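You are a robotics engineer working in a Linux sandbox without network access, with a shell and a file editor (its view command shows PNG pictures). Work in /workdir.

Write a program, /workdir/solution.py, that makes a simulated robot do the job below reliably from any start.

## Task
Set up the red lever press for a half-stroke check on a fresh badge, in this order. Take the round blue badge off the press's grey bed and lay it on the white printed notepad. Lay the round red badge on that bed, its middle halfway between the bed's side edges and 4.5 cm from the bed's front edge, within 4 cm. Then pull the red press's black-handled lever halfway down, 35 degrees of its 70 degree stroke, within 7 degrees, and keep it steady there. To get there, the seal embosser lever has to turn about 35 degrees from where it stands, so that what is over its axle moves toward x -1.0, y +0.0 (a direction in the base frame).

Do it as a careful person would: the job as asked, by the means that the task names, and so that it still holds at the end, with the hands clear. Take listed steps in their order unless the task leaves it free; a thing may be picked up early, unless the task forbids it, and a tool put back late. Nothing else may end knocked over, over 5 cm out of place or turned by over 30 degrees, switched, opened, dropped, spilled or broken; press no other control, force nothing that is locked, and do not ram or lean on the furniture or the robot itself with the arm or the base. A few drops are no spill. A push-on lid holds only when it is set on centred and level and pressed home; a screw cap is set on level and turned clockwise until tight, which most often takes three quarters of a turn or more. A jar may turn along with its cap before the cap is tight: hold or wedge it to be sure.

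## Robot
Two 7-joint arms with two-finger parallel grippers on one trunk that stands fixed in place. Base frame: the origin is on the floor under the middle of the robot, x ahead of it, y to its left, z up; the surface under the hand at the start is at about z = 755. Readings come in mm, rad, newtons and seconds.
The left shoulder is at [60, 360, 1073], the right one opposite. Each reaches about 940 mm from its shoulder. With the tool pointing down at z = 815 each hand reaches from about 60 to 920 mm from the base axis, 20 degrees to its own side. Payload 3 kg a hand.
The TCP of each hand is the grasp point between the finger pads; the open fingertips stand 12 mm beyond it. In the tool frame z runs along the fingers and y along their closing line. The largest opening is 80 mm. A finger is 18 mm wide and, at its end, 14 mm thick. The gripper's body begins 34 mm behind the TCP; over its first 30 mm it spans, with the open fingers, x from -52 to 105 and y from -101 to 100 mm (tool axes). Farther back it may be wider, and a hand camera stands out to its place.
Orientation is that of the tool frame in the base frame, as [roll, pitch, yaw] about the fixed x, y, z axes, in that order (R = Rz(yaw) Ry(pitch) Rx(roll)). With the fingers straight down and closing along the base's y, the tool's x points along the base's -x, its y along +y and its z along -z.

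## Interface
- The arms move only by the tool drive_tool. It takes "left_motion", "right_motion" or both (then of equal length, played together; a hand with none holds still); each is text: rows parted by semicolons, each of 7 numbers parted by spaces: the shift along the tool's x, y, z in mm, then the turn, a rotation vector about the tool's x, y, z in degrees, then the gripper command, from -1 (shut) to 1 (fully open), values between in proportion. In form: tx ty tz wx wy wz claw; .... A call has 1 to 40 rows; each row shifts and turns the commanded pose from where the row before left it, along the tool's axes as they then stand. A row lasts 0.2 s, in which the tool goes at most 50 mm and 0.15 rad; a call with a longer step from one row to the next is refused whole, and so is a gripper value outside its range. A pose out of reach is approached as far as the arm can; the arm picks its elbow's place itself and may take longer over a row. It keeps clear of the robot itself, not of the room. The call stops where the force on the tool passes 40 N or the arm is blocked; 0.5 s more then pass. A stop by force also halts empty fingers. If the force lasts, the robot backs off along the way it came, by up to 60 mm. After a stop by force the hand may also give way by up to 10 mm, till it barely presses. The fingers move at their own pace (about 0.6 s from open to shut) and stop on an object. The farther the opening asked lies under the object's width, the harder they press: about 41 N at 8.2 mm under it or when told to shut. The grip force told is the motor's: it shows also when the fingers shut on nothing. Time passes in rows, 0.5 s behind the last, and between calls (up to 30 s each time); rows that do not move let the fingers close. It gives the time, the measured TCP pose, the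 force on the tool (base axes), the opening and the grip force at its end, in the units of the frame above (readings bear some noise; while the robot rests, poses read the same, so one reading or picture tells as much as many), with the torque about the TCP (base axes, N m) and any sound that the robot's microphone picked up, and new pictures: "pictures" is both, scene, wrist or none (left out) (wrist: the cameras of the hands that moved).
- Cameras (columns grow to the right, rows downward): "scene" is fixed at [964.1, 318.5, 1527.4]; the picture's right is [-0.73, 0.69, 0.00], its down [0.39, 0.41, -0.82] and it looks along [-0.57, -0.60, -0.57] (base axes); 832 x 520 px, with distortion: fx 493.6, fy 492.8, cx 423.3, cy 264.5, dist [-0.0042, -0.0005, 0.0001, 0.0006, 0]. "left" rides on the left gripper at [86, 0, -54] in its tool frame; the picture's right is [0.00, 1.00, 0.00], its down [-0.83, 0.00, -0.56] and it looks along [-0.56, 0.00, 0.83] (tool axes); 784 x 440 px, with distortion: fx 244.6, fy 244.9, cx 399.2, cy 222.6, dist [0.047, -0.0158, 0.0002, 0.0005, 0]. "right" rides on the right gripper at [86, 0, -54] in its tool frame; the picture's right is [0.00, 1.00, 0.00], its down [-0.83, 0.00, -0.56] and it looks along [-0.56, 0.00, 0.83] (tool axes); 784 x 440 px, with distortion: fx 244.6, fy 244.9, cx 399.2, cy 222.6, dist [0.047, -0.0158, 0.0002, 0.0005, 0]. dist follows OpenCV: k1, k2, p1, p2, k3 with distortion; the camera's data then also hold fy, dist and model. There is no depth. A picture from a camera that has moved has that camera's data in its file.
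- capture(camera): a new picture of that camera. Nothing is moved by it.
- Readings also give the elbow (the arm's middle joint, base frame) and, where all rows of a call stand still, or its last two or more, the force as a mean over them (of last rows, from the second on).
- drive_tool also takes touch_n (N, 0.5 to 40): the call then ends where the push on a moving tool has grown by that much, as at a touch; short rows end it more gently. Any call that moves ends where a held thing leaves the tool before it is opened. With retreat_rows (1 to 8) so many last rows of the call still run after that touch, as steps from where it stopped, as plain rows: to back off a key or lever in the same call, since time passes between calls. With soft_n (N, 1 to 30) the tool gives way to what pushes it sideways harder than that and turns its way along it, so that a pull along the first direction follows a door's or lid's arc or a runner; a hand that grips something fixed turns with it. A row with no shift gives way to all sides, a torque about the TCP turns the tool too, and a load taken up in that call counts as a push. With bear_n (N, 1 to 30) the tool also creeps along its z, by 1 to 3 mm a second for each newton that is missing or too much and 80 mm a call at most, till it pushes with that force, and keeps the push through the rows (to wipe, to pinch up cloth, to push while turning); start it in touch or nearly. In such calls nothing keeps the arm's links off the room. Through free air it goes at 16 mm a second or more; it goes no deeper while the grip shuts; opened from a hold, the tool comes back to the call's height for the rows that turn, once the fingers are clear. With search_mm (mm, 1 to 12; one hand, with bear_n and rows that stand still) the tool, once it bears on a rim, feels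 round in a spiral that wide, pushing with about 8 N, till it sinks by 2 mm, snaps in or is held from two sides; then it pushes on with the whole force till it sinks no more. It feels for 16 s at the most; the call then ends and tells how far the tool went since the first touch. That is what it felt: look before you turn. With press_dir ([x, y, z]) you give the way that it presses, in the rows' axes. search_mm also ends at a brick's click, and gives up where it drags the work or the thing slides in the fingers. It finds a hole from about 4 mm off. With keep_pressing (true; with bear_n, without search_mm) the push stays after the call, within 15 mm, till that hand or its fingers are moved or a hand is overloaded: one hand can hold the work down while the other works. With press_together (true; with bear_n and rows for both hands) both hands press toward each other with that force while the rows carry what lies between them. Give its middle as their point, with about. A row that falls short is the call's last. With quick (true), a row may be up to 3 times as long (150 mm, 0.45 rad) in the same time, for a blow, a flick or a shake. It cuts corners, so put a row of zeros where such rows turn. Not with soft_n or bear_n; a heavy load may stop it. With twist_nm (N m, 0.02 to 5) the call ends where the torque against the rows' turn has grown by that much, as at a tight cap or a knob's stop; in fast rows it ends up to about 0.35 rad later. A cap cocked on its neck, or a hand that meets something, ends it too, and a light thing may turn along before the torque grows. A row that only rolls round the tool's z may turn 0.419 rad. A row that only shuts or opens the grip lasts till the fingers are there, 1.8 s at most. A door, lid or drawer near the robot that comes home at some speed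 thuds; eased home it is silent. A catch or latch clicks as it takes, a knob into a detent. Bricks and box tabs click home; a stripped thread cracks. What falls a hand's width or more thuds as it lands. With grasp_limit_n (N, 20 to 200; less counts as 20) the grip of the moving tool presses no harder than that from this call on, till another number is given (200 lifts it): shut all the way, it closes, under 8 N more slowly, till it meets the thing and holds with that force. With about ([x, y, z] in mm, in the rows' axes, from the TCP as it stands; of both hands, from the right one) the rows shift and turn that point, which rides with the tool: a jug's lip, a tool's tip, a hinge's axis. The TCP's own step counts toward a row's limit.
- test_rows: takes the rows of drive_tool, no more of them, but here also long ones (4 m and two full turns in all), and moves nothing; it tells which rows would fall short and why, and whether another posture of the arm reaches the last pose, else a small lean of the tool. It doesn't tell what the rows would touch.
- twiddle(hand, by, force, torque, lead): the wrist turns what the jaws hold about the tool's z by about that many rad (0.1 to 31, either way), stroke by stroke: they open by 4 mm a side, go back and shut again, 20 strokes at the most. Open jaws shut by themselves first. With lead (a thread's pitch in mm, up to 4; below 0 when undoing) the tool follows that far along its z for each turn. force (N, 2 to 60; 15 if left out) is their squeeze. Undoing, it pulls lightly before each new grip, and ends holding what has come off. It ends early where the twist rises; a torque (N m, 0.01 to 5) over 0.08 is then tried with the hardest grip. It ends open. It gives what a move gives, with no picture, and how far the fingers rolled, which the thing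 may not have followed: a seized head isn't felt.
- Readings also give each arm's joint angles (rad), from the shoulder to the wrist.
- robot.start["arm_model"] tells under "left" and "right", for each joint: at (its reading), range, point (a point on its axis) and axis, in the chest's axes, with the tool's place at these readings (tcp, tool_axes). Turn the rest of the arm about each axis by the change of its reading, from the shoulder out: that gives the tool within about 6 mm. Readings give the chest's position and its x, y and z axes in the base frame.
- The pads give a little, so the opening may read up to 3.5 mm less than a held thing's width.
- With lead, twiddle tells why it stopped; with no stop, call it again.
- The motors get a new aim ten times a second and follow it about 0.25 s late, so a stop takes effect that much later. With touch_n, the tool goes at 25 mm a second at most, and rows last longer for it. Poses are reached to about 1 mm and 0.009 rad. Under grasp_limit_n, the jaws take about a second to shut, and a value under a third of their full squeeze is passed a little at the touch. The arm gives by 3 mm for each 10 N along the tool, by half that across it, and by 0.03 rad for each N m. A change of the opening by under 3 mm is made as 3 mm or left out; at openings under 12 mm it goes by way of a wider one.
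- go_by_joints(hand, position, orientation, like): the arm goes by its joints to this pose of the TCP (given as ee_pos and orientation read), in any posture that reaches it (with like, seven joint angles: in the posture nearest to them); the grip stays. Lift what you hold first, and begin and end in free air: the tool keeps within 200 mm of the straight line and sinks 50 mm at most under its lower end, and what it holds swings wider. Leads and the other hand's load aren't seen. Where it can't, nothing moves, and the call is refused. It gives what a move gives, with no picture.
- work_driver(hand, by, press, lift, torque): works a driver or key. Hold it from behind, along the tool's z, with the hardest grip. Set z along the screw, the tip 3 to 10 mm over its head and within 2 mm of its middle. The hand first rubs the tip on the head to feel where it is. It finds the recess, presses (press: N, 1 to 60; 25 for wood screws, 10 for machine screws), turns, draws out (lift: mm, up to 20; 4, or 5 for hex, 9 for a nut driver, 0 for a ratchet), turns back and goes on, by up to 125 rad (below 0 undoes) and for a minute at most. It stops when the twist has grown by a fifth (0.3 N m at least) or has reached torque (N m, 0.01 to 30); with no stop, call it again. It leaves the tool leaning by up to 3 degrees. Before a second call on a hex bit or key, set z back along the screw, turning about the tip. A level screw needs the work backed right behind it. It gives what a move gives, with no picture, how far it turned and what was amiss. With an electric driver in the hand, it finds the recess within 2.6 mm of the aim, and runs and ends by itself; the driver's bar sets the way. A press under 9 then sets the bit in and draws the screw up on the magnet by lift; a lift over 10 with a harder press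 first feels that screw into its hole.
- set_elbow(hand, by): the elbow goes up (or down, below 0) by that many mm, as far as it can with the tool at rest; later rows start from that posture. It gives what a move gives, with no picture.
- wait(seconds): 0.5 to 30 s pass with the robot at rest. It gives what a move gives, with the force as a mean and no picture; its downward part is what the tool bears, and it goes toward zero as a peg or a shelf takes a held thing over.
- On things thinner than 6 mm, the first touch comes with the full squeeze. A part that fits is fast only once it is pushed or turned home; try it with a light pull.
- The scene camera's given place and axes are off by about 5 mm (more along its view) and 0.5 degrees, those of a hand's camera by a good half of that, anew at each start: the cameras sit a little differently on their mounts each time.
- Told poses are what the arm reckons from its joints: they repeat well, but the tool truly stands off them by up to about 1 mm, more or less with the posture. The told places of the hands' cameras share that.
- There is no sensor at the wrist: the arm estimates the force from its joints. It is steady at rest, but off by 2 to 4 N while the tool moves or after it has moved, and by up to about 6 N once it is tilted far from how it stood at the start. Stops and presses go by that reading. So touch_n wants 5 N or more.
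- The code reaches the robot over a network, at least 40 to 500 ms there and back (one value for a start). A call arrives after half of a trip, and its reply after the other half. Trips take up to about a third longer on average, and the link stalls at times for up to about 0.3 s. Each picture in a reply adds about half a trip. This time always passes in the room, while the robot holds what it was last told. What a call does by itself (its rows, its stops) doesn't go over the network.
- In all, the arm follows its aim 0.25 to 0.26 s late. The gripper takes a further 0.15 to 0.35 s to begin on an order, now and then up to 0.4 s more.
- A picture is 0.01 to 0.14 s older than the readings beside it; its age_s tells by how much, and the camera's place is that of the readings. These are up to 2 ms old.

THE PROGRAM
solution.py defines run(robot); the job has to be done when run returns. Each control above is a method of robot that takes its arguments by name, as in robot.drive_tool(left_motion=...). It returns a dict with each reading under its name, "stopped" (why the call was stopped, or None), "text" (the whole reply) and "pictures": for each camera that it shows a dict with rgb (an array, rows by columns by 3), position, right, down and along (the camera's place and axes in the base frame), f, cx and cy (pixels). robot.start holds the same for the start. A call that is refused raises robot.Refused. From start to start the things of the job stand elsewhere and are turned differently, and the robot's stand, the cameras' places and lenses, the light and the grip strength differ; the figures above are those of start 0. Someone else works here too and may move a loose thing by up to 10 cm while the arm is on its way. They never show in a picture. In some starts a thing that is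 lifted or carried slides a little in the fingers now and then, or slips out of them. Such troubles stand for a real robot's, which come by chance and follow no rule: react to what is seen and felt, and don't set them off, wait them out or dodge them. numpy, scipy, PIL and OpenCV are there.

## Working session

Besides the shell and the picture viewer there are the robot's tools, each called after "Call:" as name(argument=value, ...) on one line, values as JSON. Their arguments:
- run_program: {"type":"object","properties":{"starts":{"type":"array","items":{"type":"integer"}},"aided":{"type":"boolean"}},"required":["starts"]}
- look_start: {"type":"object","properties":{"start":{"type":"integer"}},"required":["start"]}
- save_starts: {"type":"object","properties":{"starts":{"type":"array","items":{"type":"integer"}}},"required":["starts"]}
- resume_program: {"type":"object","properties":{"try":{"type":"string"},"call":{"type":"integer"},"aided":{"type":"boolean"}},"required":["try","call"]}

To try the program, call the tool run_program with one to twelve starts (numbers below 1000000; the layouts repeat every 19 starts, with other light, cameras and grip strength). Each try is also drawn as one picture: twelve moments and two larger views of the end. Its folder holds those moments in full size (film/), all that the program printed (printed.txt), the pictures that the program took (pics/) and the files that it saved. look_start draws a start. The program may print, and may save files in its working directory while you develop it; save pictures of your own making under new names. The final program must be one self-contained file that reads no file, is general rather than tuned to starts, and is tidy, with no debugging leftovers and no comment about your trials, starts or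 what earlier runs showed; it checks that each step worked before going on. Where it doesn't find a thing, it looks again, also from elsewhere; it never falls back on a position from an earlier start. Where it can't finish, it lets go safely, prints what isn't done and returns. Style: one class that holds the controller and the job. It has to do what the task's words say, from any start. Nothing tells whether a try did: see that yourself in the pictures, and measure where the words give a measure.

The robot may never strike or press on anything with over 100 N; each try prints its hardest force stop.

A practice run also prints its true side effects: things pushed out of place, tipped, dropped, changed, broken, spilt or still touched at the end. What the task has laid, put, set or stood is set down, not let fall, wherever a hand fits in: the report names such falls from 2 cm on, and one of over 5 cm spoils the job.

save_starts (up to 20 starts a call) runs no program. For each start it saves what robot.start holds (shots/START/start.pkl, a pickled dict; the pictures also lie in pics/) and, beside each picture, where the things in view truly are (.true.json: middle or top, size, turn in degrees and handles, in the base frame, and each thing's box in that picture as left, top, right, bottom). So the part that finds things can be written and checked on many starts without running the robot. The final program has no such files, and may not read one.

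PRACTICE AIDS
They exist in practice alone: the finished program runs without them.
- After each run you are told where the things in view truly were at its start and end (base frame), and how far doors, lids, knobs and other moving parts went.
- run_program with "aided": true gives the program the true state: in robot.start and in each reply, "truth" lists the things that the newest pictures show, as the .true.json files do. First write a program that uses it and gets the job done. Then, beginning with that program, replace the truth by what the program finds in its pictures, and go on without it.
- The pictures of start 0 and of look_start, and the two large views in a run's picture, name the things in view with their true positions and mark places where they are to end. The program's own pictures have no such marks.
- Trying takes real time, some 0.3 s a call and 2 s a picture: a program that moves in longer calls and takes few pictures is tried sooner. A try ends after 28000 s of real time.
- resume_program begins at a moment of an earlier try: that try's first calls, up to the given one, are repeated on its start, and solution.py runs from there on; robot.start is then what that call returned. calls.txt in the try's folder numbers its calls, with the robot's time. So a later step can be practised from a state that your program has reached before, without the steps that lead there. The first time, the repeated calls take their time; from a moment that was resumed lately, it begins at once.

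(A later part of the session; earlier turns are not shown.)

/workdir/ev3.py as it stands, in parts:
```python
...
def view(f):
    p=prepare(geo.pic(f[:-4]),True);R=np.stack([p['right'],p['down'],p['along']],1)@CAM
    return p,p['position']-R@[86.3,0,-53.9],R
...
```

View /workdir/v/b.png

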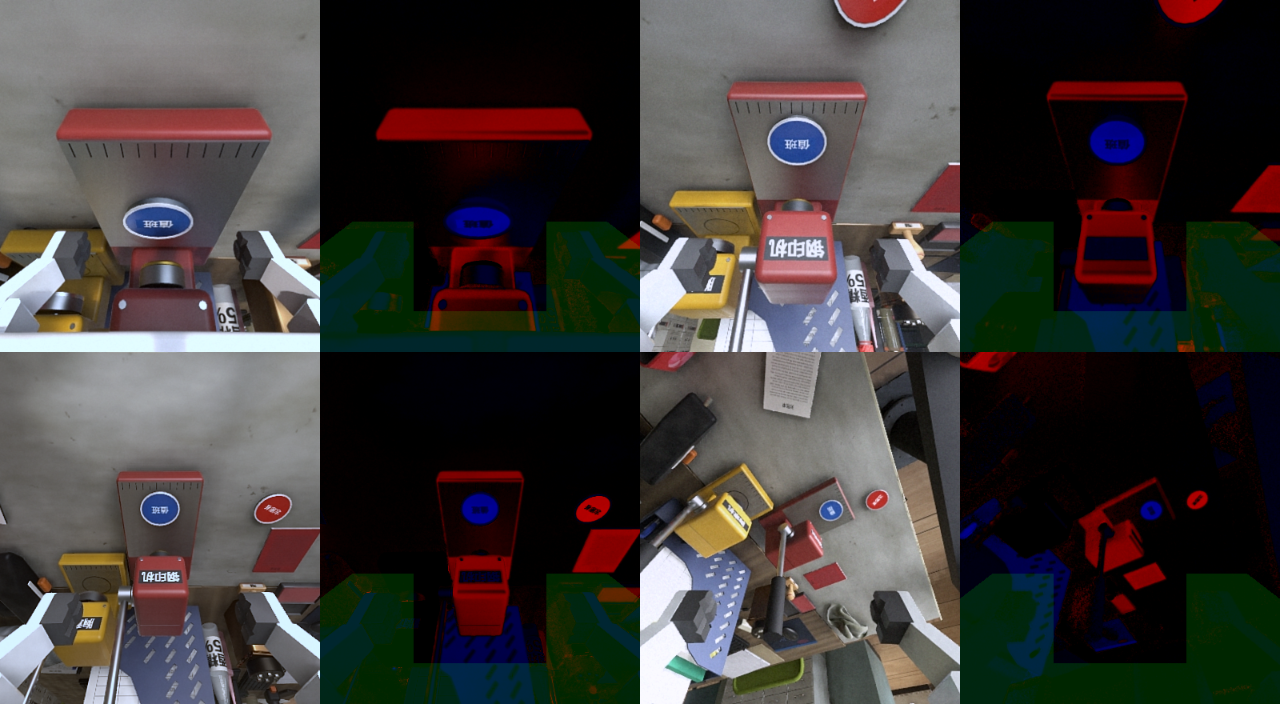

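```bash
cd /workdir; cat > core.py <<'EOF'
"""Swap the badge on the red lever press and set its lever to half stroke.

Lengths are in mm and angles in degrees. A hand pose is (x, y, z, yaw, lean): the TCP in the base
frame, the turn about the vertical, and how far the fingers point forward from straight down.
The press's frame stands on the table under the middle of the bed's front edge, x toward the column.
"""
import cv2
import numpy as np
from scipy import optimize
from scipy.spatial.transform import Rotation

TABLE = 755.0
TRAVEL_Z = TABLE + 440.0
WORK_CENTRE, WORK_REACH = np.array([520.0, -120.0, TABLE]), 480.0

BADGE_RADIUS, BADGE_FACE, BADGE_THICK = 29.0, 27.0, 8.0
PAD_SIZE, PAD_THICK = (140.0, 100.0), 6.0

BED_HEIGHT = 40.0
BED = ((0, 154), (-60, 60), (BED_HEIGHT, BED_HEIGHT))
PRESS_BASE = ((-2, 232), (-61, 61), (3, 39))
PRESS_COLUMN = ((156, 218), (-34.5, 34.5), (39, 130))
PRESS_HEAD = ((90, 206), (-34.5, 34.5), (97, 166))
PRESS_LABEL = ((90, 90), (-28, 28), (125, 146))
UPRIGHT_LEVER = ((130, 160), (-70, -35), (114, 380))
BADGE_SEAT = np.array([44.0, 0.0, BED_HEIGHT])
PIVOT = np.array([145.0, -54.0, 129.0])
HANDLE_SPAN, HANDLE_GRIP, HANDLE_WIDTH = (150.0, 250.0), 230.0, 25.0
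HALF_STROKE = 35.0

# Boxes in the tool frame: open fingers, body, front block, camera, wrist.
HAND = np.array([((-9, 9), (40, 55), (-8, 12)), ((-9, 9), (-55, -40), (-8, 12)),
                 ((-10, 10), (40, 66), (-36, -8)), ((-10, 10), (-66, -40), (-36, -8)),
                 ((-23, 23), (-101, 101), (-150, -36)), ((-52, -20), (-18, 18), (-80, -34)),
                 ((20, 111), (-14, 14), (-110, -47)), ((-52, 52), (-52, 52), (-270, -100))], float)
FINGER_TIP, FINGER_HALF_WIDTH = 12.0, 9.0
FINGERS_DOWN = np.diag([-1.0, 1.0, -1.0])
OPEN, SHUT = 1.0, -1.0

GRASP_LEAN = 15.0    # keeps the hand's front block off the press's head
GRASP_DEPTH = 50.0   # deepest place on the bed where the hand still fits over a badge
DRAG_LEAN, DRAG_DEPTH = 42.0, 96.0
CARRY_Z = TABLE + BED_HEIGHT + 12.0
LANE = -45.0         # this far before the bed the hand may turn freely
TOUCH_N = 6.0


# ---------------------------------------------------------------- geometry

def turned(axis, degrees):
    return Rotation.from_euler(axis, degrees, degrees=True).as_matrix()


def tool_axes(pose):
    return turned("z", pose[3]) @ turned("y", -pose[4]) @ FINGERS_DOWN


def backed_off(pose, distance):
    """The pose drawn back along the fingers."""
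    return pose - np.r_[tool_axes(pose)[:, 2] * distance, 0.0, 0.0]


def at_height(pose, z):
    return np.r_[pose[:2], z, pose[3:]]


def grasp_pose(spot, yaw):
    """The pose whose fingertips stand either side of a spot and just touch the surface there."""
    axes = tool_axes([0, 0, 0, yaw, GRASP_LEAN])
    lowest = axes @ [FINGER_HALF_WIDTH, 0.0, FINGER_TIP]
    return np.r_[spot[:2] - axes[:2, 2] * FINGER_TIP, spot[2] - lowest[2], yaw, GRASP_LEAN]


def between(poses, step, turn_step, ease=False):
    """Poses along straight legs through the given ones, the first left out."""
    path = []
    for start, end in zip(poses, poses[1:]):
        span = max(np.linalg.norm((end - start)[:3]) / step, np.linalg.norm((end - start)[3:]) / turn_step)
        shares = np.linspace(0, 1, max(1, int(np.ceil(span * (1.5 if ease else 1.0)))) + 1)[1:]
        path += [start + (end - start) * (s * s * (3 - 2 * s) if ease else s) for s in shares]
    return path


def corners(box):
    return np.array([(x, y, z) for x in box[0] for y in box[1] for z in box[2]], float)


def box_surface(box, step=8.0):
    ticks = [np.linspace(low, high, int((high - low) / step) + 2) for low, high in box]
    points = np.stack(np.meshgrid(*ticks), -1).reshape(-1, 3)
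    return np.unique(points[(points[:, :, None] == np.array(box)).any((1, 2))], axis=0)


def from_frame(frame, points):
    """Base-frame places of points given in a frame (x, y, turn) that stands on the table."""
    return np.asarray(points, float) @ turned("z", frame[2]).T + [frame[0], frame[1], TABLE]


def to_frame(frame, points):
    return (np.asarray(points, float) - [frame[0], frame[1], TABLE]) @ turned("z", frame[2])


def over(box, points, margin=0.0):
    """Whether points lie within a box's footprint, grown by a margin."""
    limits = np.array(box[:2], float)
    return ((points[..., :2] > limits[:, 0] - margin) & (points[..., :2] < limits[:, 1] + margin)).all(-1)


def clearance(poses, points):
    """Least distance between the hand at any of the poses and the points; below 0 where they meet."""
    middles, halves, least = HAND.mean(2), np.ptp(HAND, axis=2) / 2, np.inf
    for pose in poses:
        local = (points - pose[:3]) @ tool_axes(pose)
        local = local[(np.abs(local[:, :2]) < 150).all(1)]
        if len(local):
            gaps = np.abs(local[:, None] - middles) - halves
            least = min(least, (np.linalg.norm(gaps.clip(0), axis=-1) + gaps.max(-1).clip(None, 0)).min())
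    return least


# ---------------------------------------------------------------- vision

def prepare(pic, on_hand):
    """A picture with its colour cast taken out and the hand's own fingers masked."""
    rgb = np.asarray(pic["rgb"], np.float32)[..., :3]
    greys = rgb[::4, ::4].reshape(-1, 3)
    greys = greys[(greys.min(1) > 35) & (greys.max(1) < 245) & (greys.min(1) > 0.6 * greys.max(1))]
    cast = np.median(greys / greys.mean(1, keepdims=True), 0) if len(greys) > 200 else np.ones(3)
    clear = np.ones(rgb.shape[:2], np.uint8)
    if on_hand:
        rows, cols = np.indices(clear.shape)
        side, low = np.abs(cols - pic["cx"]) / pic["f"], (rows - pic["cy"]) / pic["f"]
        clear[(low > 0.22) & (side > 0.34) & (side < 0.65 + 1.3 * (low - 0.22))] = 0
        clear[low > 0.68] = 0
    return dict(pic, position=np.asarray(pic["position"], float), colour=(rgb / cast).astype(np.float32), clear=clear)


def project(pic, points):
    """Pixels of base-frame points; NaN for points outside the lens's field."""
    rel = np.asarray(points, float) - pic["position"]
    depth = rel @ np.asarray(pic["along"], float)
    depth = np.where(depth > 5.0, depth, np.nan)
    x = rel @ np.asarray(pic["right"], float) / depth
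    y = rel @ np.asarray(pic["down"], float) / depth
    k1, k2, p1, p2, k3 = pic.get("dist", np.zeros(5))
    r2 = x * x + y * y
    gain = np.where(r2 < 3.6, 1 + r2 * (k1 + r2 * (k2 + r2 * k3)), np.nan)
    u = x * gain + 2 * p1 * x * y + p2 * (r2 + 2 * x * x)
    v = y * gain + p1 * (r2 + 2 * y * y) + 2 * p2 * x * y
    return np.stack([pic["f"] * u + pic["cx"], pic.get("fy", pic["f"]) * v + pic["cy"]], -1)


def sample(pic, points):
    """Colours at a 2-D array of points, and which of them the picture shows."""
    uv = np.nan_to_num(project(pic, points), nan=-9.0).astype(np.float32)
    colours = cv2.remap(pic["colour"], uv, None, cv2.INTER_LINEAR, borderMode=cv2.BORDER_REPLICATE)
    return colours, cv2.remap(pic["clear"], uv, None, cv2.INTER_NEAREST) > 0


def level_grid(centre, z, half, step):
    """Points of a level square; rows run along x and columns along y."""
    ticks = np.arange(-round(half / step), round(half / step) + 1) * step
    x, y = np.meshgrid(centre[0] + ticks, centre[1] + ticks, indexing="ij")
    return np.stack([x, y, np.full_like(x, z)], -1)


def tint(colours, name):
    """How red or blue colours are: about 0 for grey, up to 1 for the pure colour."""
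    red, green, blue = colours[..., 0], colours[..., 1], colours[..., 2]
    if name == "blue":
        return np.clip((blue - (red + green) / 2) / (blue + 12.0), 0.0, 1.0)
    not_yellow = np.clip(2.0 - 5.0 * (green - blue) / (red - blue + 8.0).clip(8.0), 0.0, 1.0)
    return np.clip((red - np.maximum(green, blue)) / (red + 12.0), 0.0, 1.0) * not_yellow


def camera_shift(views):
    """How far a hand's camera sits off its told place (tool axes), from the seams between the open
    white fingers and their dark pads. Each view is (picture, TCP, tool axes)."""
    seam = np.vstack([np.linspace((9, 49.2, 10), (9, 48.7, -4.4), 8), np.linspace((7, 48.7, -5.4), (-7, 48.7, -5.4), 8)])
    seam = np.vstack([seam, seam * [1, -1, 1]])
    outward = np.sign(seam * [0, 1, 0])
    shift = np.zeros(3)
    for step, count in ((1.5, 9), (0.3, 6)):
        ticks = np.arange(-count, count + 1) * step
        shifts = shift + np.stack(np.meshgrid(ticks, ticks, ticks), -1).reshape(-1, 3)
        contrasts = []
        for pic, place, axes in views:
            shell, pad = (sample(pic, place + (seam + side * outward - shifts[:, None]) @ axes.T)[0].mean(-1)
                          for side in (0.5 + 0.6 * step, -0.5 - 0.6 * step))
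            contrasts.append(np.tanh(np.log((shell + 20.0) / (pad + 20.0))))
        edges = np.min(contrasts, 0).reshape(len(shifts), 4, -1).mean(-1)
        score = edges.mean(1) + edges.min(1) - (shifts ** 2).sum(1) / 1500.0
        shift = shifts[score.argmax()]
    return shift if score.max() > 0.3 else np.zeros(3)


def fit_badge(pic, name, centre):
    """Fit a level circle to the edge between a badge's face and its white rim: (centre, quality)."""
    angles = np.linspace(0, 2 * np.pi, 48, endpoint=False)
    spokes = np.stack([np.cos(angles), np.sin(angles), 0 * angles], -1)
    radii = np.arange(12.0, 42.0, 0.5)
    centre = np.array(centre, float)
    for _ in range(3):
        colours, seen = sample(pic, centre + spokes[:, None] * radii[:, None])
        strength = tint(colours, name)
        face = np.percentile(strength[:, radii < 22], 75)
        falls = (strength[:, :-1] > 0.62 * face) & (strength[:, 1:] <= 0.62 * face) & seen[:, 1:] & (radii[1:] > 18)
        found = falls.any(1)
        if face < 0.2 or found.sum() < 20:
            return centre, 0.0
        edge = centre[:2] + spokes[found, :2] * (radii[falls.argmax(1)][found, None] + 0.25)
        fit = optimize.least_squares(lambda c: np.linalg.norm(edge - c[:2], axis=1) - c[2],
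                                     [*centre[:2], BADGE_FACE], loss="cauchy", f_scale=0.8)
        centre[:2] = fit.x[:2]
    slack = 0.9 + np.linalg.norm(centre - pic["position"]) / pic["f"] / 3
    roundness = np.sum(np.abs(fit.fun) < slack) / len(angles)
    return centre, roundness * np.exp(-((fit.x[2] - BADGE_FACE) / 5.0) ** 2)


def badge_fits(pic, name, near, z, reach):
    """Circle fits to the badge-sized patches of that colour at height z."""
    step = 2.0
    grid = level_grid(near, z, reach + 40, step)
    colours, seen = sample(pic, grid)
    distance = np.linalg.norm(level_grid((0, 0), 0, 36, step), axis=-1)
    face, rim = (distance > 10) & (distance < 23), (distance > 27) & (distance < 34)
    match = cv2.filter2D(tint(colours, name) * seen, -1, (face / face.sum() - rim / rim.sum()).astype(np.float32))
    peaks = np.argwhere((match > 0.08) & (match == cv2.dilate(match, np.ones((15, 15)))))
    return [fit_badge(pic, name, grid[row, col]) for row, col in sorted(peaks, key=lambda p: -match[tuple(p)])[:8]]


def fit_pad(pic, near, reach):
    """The best pale rectangle of the notepad's size on the table: ((x, y, turn), quality)."""
    step = 2.0
    grid = level_grid(near, TABLE + PAD_THICK, reach + 100, step)
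    colours, seen = sample(pic, grid)
    light = cv2.GaussianBlur(np.log(colours.mean(-1) + 10.0), (0, 0), 0.7)
    grey = (colours.min(-1) + 5.0) / (colours.max(-1) + 5.0) > 0.68
    layers = np.dstack([light, seen, grey]).astype(np.float32)
    size, (long, short) = len(grid), (round(side / 2 / step) for side in PAD_SIZE)
    best = None, -np.inf
    for turn in np.arange(0.0, 180.0, 3.0):
        warp = cv2.getRotationMatrix2D(((size - 1) / 2,) * 2, -turn, 1.0)
        light, seen, grey = cv2.split(cv2.warpAffine(layers, warp, (size, size)))
        sides, shown = [], []
        for axis, offset, window in ((0, long, (2 * short - 5, 1)), (1, short, (1, 2 * long - 5))):
            valid = ((np.roll(seen, 2, axis) > 0.99) & (np.roll(seen, -2, axis) > 0.99)).astype(np.float32)
            wide, narrow = (np.roll(light, -gap, axis) - np.roll(light, gap, axis) for gap in (2, 1))
            share = cv2.blur(valid, window)
            for sign in (1, -1):
                edge = 0.75 * np.clip(sign * wide / 0.15, -0.5, 1.0) + 0.25 * np.tanh(sign * narrow / 0.25)
                sides.append(np.roll((cv2.blur(edge * valid, window) + 0.04) / (share + 0.1), sign * offset, axis))
                shown.append(np.roll(share, sign * offset, axis))
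        inside = (2 * short - 6, 2 * long - 6)
        pale = np.minimum(1.0, 1.3 * cv2.blur(grey * seen, inside) / (cv2.blur(seen, inside) + 1e-3))
        score = (np.mean(sides, 0) + np.min(sides, 0)) / 2 * (np.mean(shown, 0) > 0.5) * pale
        row, col = np.unravel_index(score.argmax(), score.shape)
        if score[row, col] > best[1]:
            x, y = grid[0, 0, :2] + step * (cv2.invertAffineTransform(warp) @ [col, row, 1.0])[::-1]
            best = np.array([x, y, turn]), float(score[row, col])
    return best


def fit_press(pic, guess):
    """Match the outline of the press's red body to a picture: ((x, y, turn), quality)."""
    parts = [(corners(box), red) for box, red in
             ((PRESS_BASE, 1), (BED, 0), (PRESS_COLUMN, 1), (PRESS_HEAD, 1), (PRESS_LABEL, 0))]
    zoom = 2
    redness = cv2.resize(tint(pic["colour"], "red") * pic["clear"], None, fx=zoom, fy=zoom)
    evidence = np.clip((redness - 0.28) / 0.12, -1, 1).astype(np.float32)

    def agreement(press):
        mask = np.zeros(evidence.shape, np.uint8)
        for points, red in parts:
            uv = (project(pic, from_frame(press, points)) + 0.5) * zoom - 0.5
            uv = uv[np.isfinite(uv).all(1)]
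            if len(uv) > 2:
                cv2.fillConvexPoly(mask, cv2.convexHull(np.round(uv * 16).astype(np.int32)), red, shift=4)
        mean = cv2.mean(evidence, mask)[0]
        return mean * cv2.countNonZero(mask), mean

    seeds = [np.add(guess, (dx, dy, turn))
             for dx in range(-80, 21, 20) for dy in (-30, 0, 30) for turn in range(-30, 31, 15)]
    press = max(seeds, key=lambda seed: agreement(seed)[0])
    for size in (8.0, 3.0):
        simplex = press + np.vstack([np.zeros(3), np.diag([size, size, size / 2])])
        press = optimize.minimize(lambda p: -agreement(p)[0], press, method="Nelder-Mead",
                                  options=dict(initial_simplex=simplex, xatol=0.1, fatol=5.0)).x
    return press, agreement(press)[1]


def fit_lever(pic, press):
    """The lever's angle, from where a side view shows its dark handle: (angle, quality)."""
    angles = np.arange(-8.0, 76.0, 0.5)
    reach = np.linspace(HANDLE_SPAN[0] + 8, HANDLE_SPAN[1] - 8, 15)
    offsets = np.array([-19.0, -7.0, 0.0, 7.0, 19.0])
    scores = []
    for angle in angles:
        line = from_frame(press, PIVOT + reach[:, None] * turned("y", -angle)[:, 2])
        across = np.cross(line - pic["position"], line[-1] - line[0])
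        across /= np.linalg.norm(across, axis=1, keepdims=True)
        colours, seen = sample(pic, line[:, None] + across[:, None] * offsets[:, None])
        light = np.log(colours.max(-1) + 10.0)
        contrast = light[:, [0, -1]] - light[:, 1:-1].max(1, keepdims=True)
        scores.append(np.mean(np.tanh(contrast / 0.5) * seen[:, [0, -1]], 0).min())
    scores = np.array(scores)
    peak = (scores >= min(0.8 * scores.max(), scores.max())) & (np.abs(angles - angles[scores.argmax()]) < 4)
    return angles[peak].mean(), scores.max()


def raised_points(pics, centre, half):
    """Points on things that stand up from the table, by a plane sweep through the first picture."""
    eye = pics[0]["position"]
    ground = level_grid(centre, TABLE, half, 2.0)
    shares = np.arange(0.0, 200.0, 6.0) / (eye[2] - TABLE)

    def detail(pic, points):
        colours, seen = sample(pic, points)
        light = cv2.GaussianBlur(np.log(colours + 25.0), (0, 0), 0.8)
        return light - cv2.GaussianBlur(light, (0, 0), 3.0), cv2.erode(seen.astype(np.uint8), np.ones((9, 9))) > 0

    reference, usable = detail(pics[0], ground)
    costs = []
    for share in shares:
        others = [detail(pic, ground + (eye - ground) * share) for pic in pics[1:]]
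        mismatch = np.mean([np.abs(texture - reference).mean(-1) for texture, _ in others], 0)
        costs.append(np.where(np.all([seen for _, seen in others], 0), cv2.blur(mismatch, (7, 7)), np.inf))
    costs = np.array(costs)
    flat, best, energy = costs[:3].min(0), costs.min(0), cv2.blur(np.abs(reference).mean(-1), (7, 7))
    raised = usable & np.isfinite(flat) & (best < 0.6 * flat) & (best < 0.55 * energy) & (energy > 0.025)
    raised = cv2.morphologyEx(raised.astype(np.uint8), cv2.MORPH_OPEN, np.ones((3, 3))) > 0
    points = (ground + (eye - ground) * shares[costs.argmin(0)][..., None])[raised]
    return np.unique(np.round(points / 6.0), axis=0) * 6.0


# ---------------------------------------------------------------- the job

class Unfinished(Exception):
    """A step could not be done."""


class PressJob:
    def __init__(self, robot):
        self.robot = robot
        self.readings = dict(robot.start)
        self.claw = {"left": OPEN, "right": OPEN}
        self.shift = {"left": np.zeros(3), "right": np.zeros(3)}
        self.press = None
        self.pad = None
        self.badge = {"blue": None, "red": None}
        self.clutter = np.zeros((0, 3))
        self.todo = ["lay the blue badge on the notepad", "lay the red badge on the bed", "set the lever to half stroke"]

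    # ------------------------------------------------------------ controller

    def frame(self, hand):
        """The measured TCP and tool axes."""
        return (np.array(self.readings[f"{hand}_ee_pos"], float),
                Rotation.from_euler("xyz", self.readings[f"{hand}_orientation"]).as_matrix())

    def pose(self, hand):
        place, axes = self.frame(hand)
        upright = axes @ FINGERS_DOWN
        return np.r_[place, np.degrees([np.arctan2(-upright[0, 1], upright[1, 1]), np.arcsin(upright[2, 0])])]

    def rows(self, hand, path):
        """The motion argument that leads the hand from where it is through the poses."""
        (place, axes), rows = self.frame(hand), []
        for pose in path:
            turn = Rotation.from_matrix(axes.T @ tool_axes(pose)).as_rotvec(degrees=True)
            rows.append(" ".join(f"{value:.3f}" for value in (*(pose[:3] - place) @ axes, *turn, self.claw[hand])))
            place, axes = pose[:3], tool_axes(pose)
        return {f"{hand}_motion": "; ".join(rows)}

    def follow(self, hand, path, **options):
        """Drive through the poses, one a row. False where the robot stopped on the way."""
        for first in range(0, len(path), 40):
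            reply = self.robot.drive_tool(**self.rows(hand, path[first:first + 40]), **options)
            self.readings.update(reply)
            if reply["stopped"]:
                return False
        return True

    def move(self, hand, *poses, step=45.0):
        return self.follow(hand, between([self.pose(hand), *poses], step, 7.5, ease=True))

    def feel(self, hand, pose, step=1.5):
        """Creep toward a pose. True where the hand touched something on the way."""
        return not self.follow(hand, between([self.pose(hand), pose], step, 2.0), touch_n=TOUCH_N)

    def grip(self, hand, claw):
        self.claw[hand] = claw
        self.readings.update(self.robot.drive_tool(**{f"{hand}_motion": f"0 0 0 0 0 0 {claw}"}))

    def holds(self, hand, width):
        return self.claw[hand] == SHUT and -7.0 < self.readings[f"{hand}_gripper_width"] - width < 3.0

    def wait(self, seconds):
        self.readings.update(self.robot.wait(seconds=seconds))

    def in_reach(self, hand, poses):
        path = between([self.pose(hand), *poses], 400.0, 45.0)
        try:
            return "every row is in reach" in self.robot.test_rows(**self.rows(hand, path))["text"]
        except self.robot.Refused:
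            return False

    def rise(self, hand):
        """Leave the work along the fingers and go up above everything on the table."""
        pose = self.pose(hand)
        if pose[2] < TRAVEL_Z - 10:
            away = backed_off(pose, np.clip(TABLE + 170 - pose[2], 0.0, 100.0))
            self.move(hand, away, at_height(away, TRAVEL_Z))

    def travel(self, hand, pose):
        """Go to a pose by way of the free air above the table."""
        self.rise(hand)
        if not self.move(hand, at_height(pose, max(pose[2], TRAVEL_Z)), pose):
            raise Unfinished(f"the {hand} arm was stopped on its way")

    def park(self, hand):
        self.travel(hand, np.array([350.0, 340.0 if hand == "left" else -500.0, TRAVEL_Z + 50, 0.0, 0.0]))

    # ------------------------------------------------------------ looking

    def look(self, camera):
        """A new picture; a hand's camera is put at its true place, and a held badge is masked."""
        pic = prepare(self.robot.capture(camera=camera)["pictures"][camera], camera != "scene")
        if camera != "scene":
            place, axes = self.frame(camera)
            pic["position"] = pic["position"] + axes @ self.shift[camera]
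            if self.claw[camera] == SHUT:
                held = project(pic, place + corners(((-32, 32), (-36, 36), (-4, 22))) @ axes.T)
                cv2.fillConvexPoly(pic["clear"], cv2.convexHull(held.astype(np.int32)), 0)
        return pic

    def calibrate(self, hand):
        """Park a hand and find its camera's true place from two pictures of its own fingers."""
        views = [(prepare(self.robot.start["pictures"][hand], True), *self.frame(hand))]
        self.park(hand)
        self.shift[hand] = camera_shift(views + [(self.look(hand), *self.frame(hand))])

    def overhead(self, spot):
        """A pose high up whose camera looks down on a spot."""
        return np.array([np.clip(spot[0] - 15, 300.0, 640.0), spot[1], TRAVEL_Z, 0.0, -12.0])

    def support(self, spot):
        """Height of the surface under a spot."""
        if self.press is not None and over(PRESS_BASE, to_frame(self.press, spot)):
            return TABLE + BED_HEIGHT
        return TABLE + PAD_THICK * self.on_pad(spot)

    def on_pad(self, spot, margin=0.0):
        outline = [(-side / 2, side / 2) for side in PAD_SIZE]
        return self.pad is not None and bool(over(outline, to_frame(self.pad, spot), margin))

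    def spot_badge(self, pic, name, near, reach):
        """Note where a picture shows the badge, as the spot that it rests on. False if it doesn't."""
        best, quality = None, 0.5
        for level in (TABLE + BED_HEIGHT,) if self.press is None else (TABLE, TABLE + BED_HEIGHT):
            for centre, _ in badge_fits(pic, name, near, level + BADGE_THICK, reach):
                rest = level if self.press is None else self.support(centre)
                centre, fit = fit_badge(pic, name, np.r_[centre[:2], rest + BADGE_THICK])
                if abs(rest - level) < BED_HEIGHT / 2 and fit > quality:
                    best, quality = np.r_[centre[:2], rest], fit
        if best is not None:
            self.badge[name] = best
        return best is not None

    def spot_pad(self, pic, near, reach):
        pad, quality = fit_pad(pic, near, reach)
        if quality > 0.55:
            self.pad = pad
        return quality > 0.55

    def search(self, hand, what, spot, last_seen):
        """Look for a thing with every camera and from place after place, till the hand sees it from above.

        spot(picture, near, reach) notes the thing if the picture shows it; last_seen() is its noted place.
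        """
        sweep = [(x, y) for x in (430.0, 620.0) for y in ((0, 250, -200) if hand == "left" else (-400, -150, -600))]
        for lookout in [None] + sweep:
            if lookout is not None:
                self.travel(hand, self.overhead(lookout))
            cameras = [hand] if lookout is not None else [hand, "left" if hand == "right" else "right", "scene"]
            if any(spot(self.look(camera), WORK_CENTRE, WORK_REACH) for camera in cameras):
                self.travel(hand, self.overhead(last_seen()))
                if spot(self.look(hand), last_seen(), 120.0):
                    return
        raise Unfinished(f"the {what} was not found")

    def find_badge(self, hand, name):
        self.search(hand, f"{name} badge", lambda *view: self.spot_badge(view[0], name, *view[1:]), lambda: self.badge[name])

    def find_pad(self, hand):
        self.search(hand, "notepad", self.spot_pad, lambda: self.pad)

    def find_press(self):
        """Find the press by the blue badge on its bed, and measure it from the front."""
        self.find_badge("right", "blue")
        guess = np.r_[self.badge["blue"][:2] - BADGE_SEAT[:2], 0.0]
        for back, side, height in ((40.0, 0.0, 260.0), (60.0, -40.0, 330.0), (80.0, 30.0, 290.0)):
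            self.travel("right", np.r_[from_frame(guess, (-back, side, height)), 0.0, 5.0])
            press, quality = fit_press(self.look("right"), guess)
            if quality > 0.25:
                self.press = press
                return
        raise Unfinished("the red press was not found")

    def map_clutter(self, hand):
        """From an overhead pose, add what stands on the table below to the things to keep clear of."""
        start, pics = self.pose(hand), [self.look(hand)]
        inward = np.sign((360.0 if hand == "left" else -360.0) - start[1]) or 1.0
        for offset in ((0.0, 80.0 * inward), (-70.0, 0.0)):
            self.move(hand, start + np.r_[offset, 0.0, 0.0, 0.0])
            pics.append(self.look(hand))
        points = raised_points(pics, start, 280.0)
        points = points[~over(PRESS_BASE, to_frame(self.press, points), 15.0) & (points[:, 2] > TABLE + 25)]
        self.clutter = np.vstack([self.clutter, points])

    # ------------------------------------------------------------ planning

    def to_lane(self, pose, sidestep=0.0):
        """Poses at carrying height that lead from over a pose out to the free lane before the press."""
        x, y, _ = to_frame(self.press, pose[:3])
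        stops = [(x, y)]
        if x > LANE:
            stops += [(x, y + np.sign(y) * sidestep), (LANE, y + np.sign(y) * sidestep)]
        z = CARRY_Z + grasp_pose(np.zeros(3), 0.0)[2]
        return [np.r_[from_frame(self.press, (*stop, 0.0))[:2], z, pose[3:]] for stop in stops]

    def plan(self, hand, spot, via=()):
        """The grasp pose at a spot whose yaw best clears the surroundings, and its way to the lane."""
        if over(PRESS_BASE, to_frame(self.press, spot)):
            pose = grasp_pose(spot, self.press[2])
            return pose, self.to_lane(pose)
        boxes = (PRESS_BASE, PRESS_COLUMN, PRESS_HEAD, UPRIGHT_LEVER)
        body = from_frame(self.press, np.vstack([box_surface(box) for box in boxes]))
        seat = self.to_lane(grasp_pose(from_frame(self.press, BADGE_SEAT), self.press[2]))[-1]
        options = []
        for yaw in np.arange(-135.0, 136.0, 15.0):
            pose = grasp_pose(spot, yaw)
            for sidestep in (0.0, 80.0):
                way = self.to_lane(pose, sidestep)
                swept = between([backed_off(pose, 200.0), pose, *way, seat], 25.0, 15.0)
                cost = (2 * max(0.0, 18.0 - clearance(swept, body)) + max(0.0, 18.0 - clearance(swept, self.clutter))
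                        + abs(yaw - self.press[2]) / 20 + sidestep / 40)
                options.append((cost, pose, way))
        options.sort(key=lambda option: option[0])
        for _, pose, way in options[:12]:
            if self.in_reach(hand, [*via, backed_off(pose, 60.0), pose]):
                return pose, way
        return options[0][1:]

    # ------------------------------------------------------------ badges

    def draw_out(self, hand, spot):
        """Slide a badge forward from under the press's head with one fingertip; the hand passes beside the head."""
        x, y, _ = to_frame(self.press, spot)
        side = 1.0 if y >= 0 else -1.0
        attitude = np.r_[self.press[2], DRAG_LEAN]
        tip = tool_axes(np.r_[0, 0, 0, attitude]) @ [FINGER_HALF_WIDTH, -45.0 * side, FINGER_TIP]
        depth = min(x - 5.0, DRAG_DEPTH)

        def finger_at(along, lift):
            point = (along, side * max(abs(y), 12.0), BED_HEIGHT + BADGE_THICK + lift)
            return np.r_[from_frame(self.press, point) - tip, attitude]

        self.move(hand, finger_at(0.0, 70.0), finger_at(depth - 30.0, 8.0))
        if not self.feel(hand, finger_at(depth, 6.0), step=4.0) and self.feel(hand, finger_at(depth, -5.0)):
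            start = self.pose(hand)
            pull = np.r_[turned("z", self.press[2])[:, 0] * (BADGE_SEAT[0] - 4.0 - x), 0.0, 0.0]
            self.follow(hand, between([start, start + pull], 4.0, 2.0), bear_n=8.0,
                        press_dir=(-self.frame(hand)[1][2]).tolist())
        here = self.pose(hand)
        self.move(hand, at_height(here, here[2] + 8.0), finger_at(0.0, 70.0), step=20.0)

    def pick(self, hand, name):
        """Close in on a badge, looking again on the way, and grip it. Its way to the lane, or None."""
        for _ in range(8):
            spot = self.badge[name]
            buried = spot[2] > TABLE + BED_HEIGHT / 2 and to_frame(self.press, spot)[0] > GRASP_DEPTH
            pose, way = self.plan(hand, from_frame(self.press, BADGE_SEAT) if buried else spot)
            if np.abs(self.pose(hand) - backed_off(pose, 130.0))[[0, 1, 3]].max() > 120.0 or not self.is_free(hand, pose):
                self.travel(hand, backed_off(pose, 130.0))
            for distance in (130.0, 45.0):
                if not self.move(hand, backed_off(pose, distance)):
                    return None
                if not self.spot_badge(self.look(hand), name, spot, 130.0):
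                    return None
                if np.linalg.norm(self.badge[name] - spot) > 8.0:
                    self.move(hand, backed_off(pose, 130.0))
                    break
            else:
                if not buried:
                    return way if self.close_on(hand, grasp_pose(self.badge[name], pose[3])) else None
                self.draw_out(hand, self.badge[name])
                self.move(hand, backed_off(pose, 130.0))
                if not self.spot_badge(self.look(hand), name, spot, 130.0):
                    return None
        return None

    def is_free(self, hand, pose):
        """Whether the hand can go straight to the look-out above a grasp pose."""
        boxes = (PRESS_COLUMN, PRESS_HEAD, UPRIGHT_LEVER)
        body = from_frame(self.press, np.vstack([box_surface(box) for box in boxes]))
        swept = between([self.pose(hand), backed_off(pose, 130.0)], 25.0, 15.0)
        return clearance(swept, np.vstack([body, self.clutter])) > 15.0

    def close_on(self, hand, pose):
        """Feel for the surface with the open fingers and shut them on the badge just above it."""
        if self.feel(hand, backed_off(pose, 12.0), step=5.0):
            return False
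        self.move(hand, at_height(pose, pose[2] + 10.0), step=10.0)
        if not self.feel(hand, at_height(pose, pose[2] - 10.0)) or self.pose(hand)[2] > pose[2] + 6.5:
            return False
        self.move(hand, at_height(pose, self.pose(hand)[2] + 0.8))
        self.grip(hand, SHUT)
        return self.holds(hand, 2 * BADGE_RADIUS)

    def carry(self, hand, *poses):
        return self.move(hand, *poses, step=25.0) and self.holds(hand, 2 * BADGE_RADIUS)

    def set_down(self, hand, pose):
        """Lower the held badge till it rests, and let go. False where it was lost before that."""
        if not self.feel(hand, at_height(pose, pose[2] + 8.0), step=5.0):
            self.feel(hand, at_height(pose, pose[2] - 8.0))
        rested = self.holds(hand, 2 * BADGE_RADIUS)
        self.grip(hand, OPEN)
        self.move(hand, backed_off(self.pose(hand), 130.0), step=30.0)
        return rested

    def bring_to_pad(self, hand, way):
        """Carry the held badge over the notepad, following it if it was moved, and set it down."""
        for _ in range(4):
            aim = self.pad
            pose, way_in = self.plan(hand, np.r_[aim[:2], TABLE + PAD_THICK], via=way)
            if not self.carry(hand, *way, *way_in[::-1]):
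                return False
            way = way_in
            if not (self.spot_pad(self.look(hand), aim, 120.0)
                    or any(self.spot_pad(self.look(camera), aim, 130.0)
                           for camera in ("left" if hand == "right" else "right", "scene"))):
                if not self.carry(hand, backed_off(way[0], 110.0)):
                    return False
                self.spot_pad(self.look(hand), aim, 130.0)
            if np.linalg.norm(self.pad[:2] - aim[:2]) < 10.0:
                break
        return self.carry(hand, way[0]) and self.set_down(hand, pose)

    def bring_to_bed(self, hand, way):
        pose, way_in = self.plan(hand, from_frame(self.press, BADGE_SEAT))
        return self.carry(hand, *way, *way_in[::-1]) and self.set_down(hand, pose)

    def lies_right(self, pic, name):
        """Whether a picture shows the badge at the place that the job asks for."""
        if name == "blue":
            return (self.spot_pad(pic, self.pad, 120.0) and self.spot_badge(pic, name, self.pad, 130.0)
                    and self.on_pad(self.badge[name], 3.0 - BADGE_RADIUS))
        seat = from_frame(self.press, BADGE_SEAT)
        return self.spot_badge(pic, name, seat, 130.0) and np.linalg.norm(self.badge[name] - seat) < 15.0

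    def transfer(self, hand, name, bring):
        """Pick a badge up and bring it to its place, as often as it takes till it is seen to lie there."""
        for _ in range(8):
            way = self.pick(hand, name)
            if way is not None and bring(hand, way):
                if self.lies_right(self.look(hand), name):
                    return
                self.travel(hand, self.overhead(self.pose(hand)))
                if self.lies_right(self.look(hand), name):
                    return
            self.let_go(hand)
            self.rise(hand)
            if name == "blue":
                self.find_pad(hand)
            self.find_badge(hand, name)
        raise Unfinished(f"the {name} badge could not be laid in its place")

    def let_go(self, hand):
        """Open the hand, after lowering a held badge onto whatever is below it."""
        if self.holds(hand, 2 * BADGE_RADIUS):
            self.feel(hand, at_height(self.pose(hand), TABLE), step=3.0)
        if self.claw[hand] != OPEN:
            self.grip(hand, OPEN)

    # ------------------------------------------------------------ lever

    def handle_pose(self, angle):
        """The pose that holds the end of the handle, in line with the lever."""
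        return np.r_[from_frame(self.press, PIVOT + HANDLE_GRIP * turned("y", -angle)[:, 2]), self.press[2], angle]

    def lever_angle(self, hand):
        """Measure the lever from high at its side, where the pale table lies behind the handle."""
        for lookout in ((110.0, -125.0, 535.0), (40.0, -150.0, 500.0), (150.0, -90.0, 500.0)):
            self.travel(hand, np.r_[from_frame(self.press, lookout), self.press[2] + 90.0, -10.0])
            angle, quality = fit_lever(self.look(hand), self.press)
            if quality > 0.4:
                return angle
        raise Unfinished("the lever's handle was not found")

    def pull(self, hand, angle):
        """Grip the handle where it stands and lead it along its arc to half stroke."""
        pose = self.handle_pose(angle)
        self.travel(hand, backed_off(pose, 70.0))
        if self.feel(hand, pose, step=5.0):
            return False
        self.grip(hand, SHUT)
        if not self.holds(hand, HANDLE_WIDTH):
            return False
        arc = np.linspace(angle, HALF_STROKE, int(abs(HALF_STROKE - angle)) + 2)[1:]
        return self.follow(hand, [self.handle_pose(a) for a in arc]) and self.holds(hand, HANDLE_WIDTH)

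    def set_lever(self, hand):
        """Pull the lever halfway. If it stays there by itself the hand leaves it; if not, the hand holds it."""
        angle, sprang_back = self.lever_angle(hand), 0
        for _ in range(5):
            pulled = self.pull(hand, angle)
            if pulled:
                self.wait(4.0)
                if sprang_back >= 2:
                    return
            self.grip(hand, OPEN)
            self.move(hand, backed_off(self.pose(hand), 70.0), step=20.0)
            angle = self.lever_angle(hand)
            if abs(angle - HALF_STROKE) < 3.5:
                self.wait(3.0)
                later, quality = fit_lever(self.look(hand), self.press)
                if quality > 0.3 and abs(later - angle) < 1.5:
                    return
                angle = self.lever_angle(hand)
            sprang_back += pulled
        raise Unfinished("the lever did not stay at half stroke")

    # ------------------------------------------------------------ the whole

    def hand_for(self, spot):
        """The hand on the same side of the press as a spot."""
        return "left" if spot[1] > self.press[1] else "right"

    def work(self):
        for hand in ("left", "right"):
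            self.calibrate(hand)
        self.find_press()

        self.find_pad("right")
        hand = self.hand_for(self.pad)
        if hand != "right":
            self.park("right")
            self.find_pad(hand)
        self.map_clutter(hand)
        self.transfer(hand, "blue", self.bring_to_pad)
        self.park(hand)
        self.todo.pop(0)

        self.find_badge("left", "red")
        hand = self.hand_for(self.badge["red"])
        if hand != "left":
            self.park("left")
            self.find_badge(hand, "red")
        self.map_clutter(hand)
        self.transfer(hand, "red", self.bring_to_bed)
        self.park(hand)
        self.todo.pop(0)

        self.set_lever("right")
        self.todo.pop(0)

    def run(self):
        try:
            self.work()
        except (Unfinished, self.robot.Refused) as trouble:
            print(f"Stopped: {trouble}. Not done: {'; '.join(self.todo)}.")
            for hand in ("left", "right"):
                try:
                    self.let_go(hand)
                    self.rise(hand)
                except self.robot.Refused as refusal:
                    print(f"The {hand} hand could not be drawn back: {refusal}")
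        else:
            print("Done: blue badge on the notepad, red badge on the bed, lever at half stroke.")


def run(robot):
    PressJob(robot).run()
EOF
cat > shim.py <<'EOF'


_LOG = []
def _wrap():
    import functools, time
    def fmt(v):
        if isinstance(v, dict): return '{..}'
        if isinstance(v, np.ndarray): return str(np.round(v, 1).tolist()) if v.size < 7 else f'arr{v.shape}'
        if isinstance(v, (float, np.floating)): return f'{v:.2f}'
        if isinstance(v, (list, tuple)): return '(' + ','.join(fmt(x) for x in (v if len(v) < 5 else [v[0], '..', v[-1]])) + ')'
        if callable(v): return 'fn'
        return str(v)
    g = globals()
    for n in ('fit_pad', 'fit_press', 'fit_lever', 'camera_shift'):
        def mk(f, n=n):
            def w(*a, **k):
                t = time.process_time(); r = f(*a, **k); _LOG.append(f'    {n} -> {fmt(r)} cpu {time.process_time()-t:.1f}'); return r
            return w
        g[n] = mk(g[n])
    for n in ('spot_badge', 'plan', 'draw_out', 'pick', 'close_on', 'set_down', 'lies_right', 'pull', 'search', 'in_reach', 'look'):
        def mk(f, n=n):
            def w(self, *a, **k):
                t = time.process_time(); r = f(self, *a, **k)
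                extra = fmt(self.badge[a[1]]) if n == 'spot_badge' else ''
                if n == 'plan': r_ = (r[0], len(r[1]))
                elif n == 'pick': r_ = r is not None
                else: r_ = r
                _LOG.append(f'  {n}{fmt(a if n != "in_reach" else a[1][-1])} -> {fmt(r_)} {extra} cpu {time.process_time()-t:.1f}'); return r
            return w
        setattr(PressJob, n, mk(getattr(PressJob, n)))
    class Spy:
        def __init__(s, r): s._r = r; s.start = r.start; s.Refused = r.Refused; s.n = 0; s.T = {}
        def __getattr__(s, n):
            f = getattr(s._r, n)
            def w(**k):
                s.n += 1; r = f(**k)
                if n == 'drive_tool':
                    h = 'left' if 'left_motion' in k else 'right'
                    _LOG.append(f"#{s.n} t{r['clock']} {h[0]} n{k[h+'_motion'].count(';')+1} {[x for x in k if 'motion' not in x]} p{r[h+'_ee_pos']} F{r[h+'_force']} w{r[h+'_gripper_width']} q{np.round(r[h+'_joint angles'],2).tolist()} {'STOP '+r['stopped'][:110] if r['stopped'] else ''}")
                if n == 'test_rows' and 'every row' not in r['text']: _LOG.append('  TEST ' + r['text'][:300])
                if n == 'capture': _LOG.append(f"#{s.n} capture {k['camera']}")
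                for t in r.get('truth') or []:
                    if t['name'] in ('blue badge blank', 'red badge blank', 'pad of statements') and s.T.get(t['name']) != (t['centre'], t['tilt']):
                        s.T[t['name']] = (t['centre'], t['tilt']); _LOG.append(f"  TRUTH {t['name']} {t['centre']} tilt {t['tilt']}")
                return r
            return w
    return Spy
_Spy = _wrap()
def run(robot):
    try:
        PressJob(_Spy(robot)).run()
    finally:
        open('log.txt', 'w').write('\n'.join(_LOG) + '\n')
EOF
cat core.py shim.py > solution.py; python3 -c "import solution"
```

```text
(no output)
```

Call:
run_program(starts=[4,0], aided=true)

```text
start 4: the program ran to its end; ended at 141 s after 79 calls; force stops 0; side effects: none; picture: runs/004_start4/film.png
truly, at the start (base frame, mm): blue badge blank middle [596.0, -150.0, 799.0], turned -90.0 degrees; pad of statements middle [604.0, -465.0, 758.0], turned 5.0 degrees; red badge blank middle [531.0, 89.0, 759.0], turned -146.0 degrees; seal embosser bed top [641.0, -150.0, 795.0], turned -90.0 degrees; seal embosser lever middle [700.0, -204.0, 1010.0], turned to 0.0 degrees (shut 0.0, open 70.0)
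truly, at the end (base frame, mm): blue badge blank middle [603.0, -464.0, 765.0], turned -150.0 degrees; pad of statements middle [604.0, -465.0, 758.0], turned 5.0 degrees; red badge blank middle [597.0, -149.0, 799.0], turned 124.0 degrees; seal embosser bed top [641.0, -150.0, 795.0], turned -90.0 degrees; seal embosser lever middle [626.0, -204.0, 986.0], turned to 36.1 degrees (shut 0.0, open 70.0); badge press lever middle [820.0, -354.0, 1013.0], turned to 0.0 degrees (shut 0.0, open 70.0)
truly, parts that move: seal embosser lever turns from 0 (shut) to 70 (open) degrees: 0 at the start, 0 to 36.1 on the way, 36.1 at the end; badge press lever turns from 0 (shut) to 70 (open) degrees: 0 at the start, 0 to 0 on the way, 0 at the end; seal embosser ram slides from -1 (shut) to 31 (open) mm: -1 at the start, -1 to 14.5 on the way, 14.5 at the end; badge press ram slides from -1 (shut) to 31 (open) mm: -1 at the start, -1 to -1 on the way, -1 at the end; cream cabinet top drawer key turns from 0 (shut) to 90 (open) degrees: -0 at the start, -0 to -0 on the way, -0 at the end; cream cabinet top drawer slides from 0 (shut) to 285 (open) mm: 0 at the start, 0 to 0 on the way, 0 at the end
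Done: blue badge on the notepad, red badge on the bed, lever at half stroke.

start 0: the program ran to its end; ended at 151 s after 79 calls; force stops 0; side effects: none; picture: runs/004_start0/film.png
truly, at the start (base frame, mm): blue badge blank middle [546.0, -200.0, 799.0], turned -90.0 degrees; pad of statements middle [529.0, -525.0, 758.0], turned -99.0 degrees; red badge blank middle [573.0, 0.0, 759.0], turned -116.0 degrees; seal embosser bed top [591.0, -200.0, 795.0], turned -90.0 degrees; seal embosser lever middle [650.0, -254.0, 1010.0], turned to 0.0 degrees (shut 0.0, open 70.0)
truly, at the end (base frame, mm): blue badge blank middle [531.0, -526.0, 765.0], turned -150.0 degrees; pad of statements middle [529.0, -525.0, 758.0], turned -99.0 degrees; red badge blank middle [551.0, -201.0, 799.0], turned -116.0 degrees; seal embosser bed top [591.0, -200.0, 795.0], turned -90.0 degrees; seal embosser lever middle [578.0, -254.0, 987.0], turned to 35.2 degrees (shut 0.0, open 70.0); badge press lever middle [770.0, -404.0, 1013.0], turned to 0.0 degrees (shut 0.0, open 70.0)
truly, parts that move: seal embosser lever turns from 0 (shut) to 70 (open) degrees: 0 at the start, 0 to 35.2 on the way, 35.2 at the end; badge press lever turns from 0 (shut) to 70 (open) degrees: 0 at the start, 0 to 0 on the way, 0 at the end; seal embosser ram slides from -1 (shut) to 31 (open) mm: -1 at the start, -1 to 14.1 on the way, 14.1 at the end; badge press ram slides from -1 (shut) to 31 (open) mm: -1 at the start, -1 to -1 on the way, -1 at the end; cream cabinet top drawer key turns from 0 (shut) to 90 (open) degrees: -0 at the start, -0 to -0 on the way, -0 at the end; cream cabinet top drawer slides from 0 (shut) to 285 (open) mm: 0 at the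 start, 0 to 0 on the way, 0 at the end
Done: blue badge on the notepad, red badge on the bed, lever at half stroke.
```

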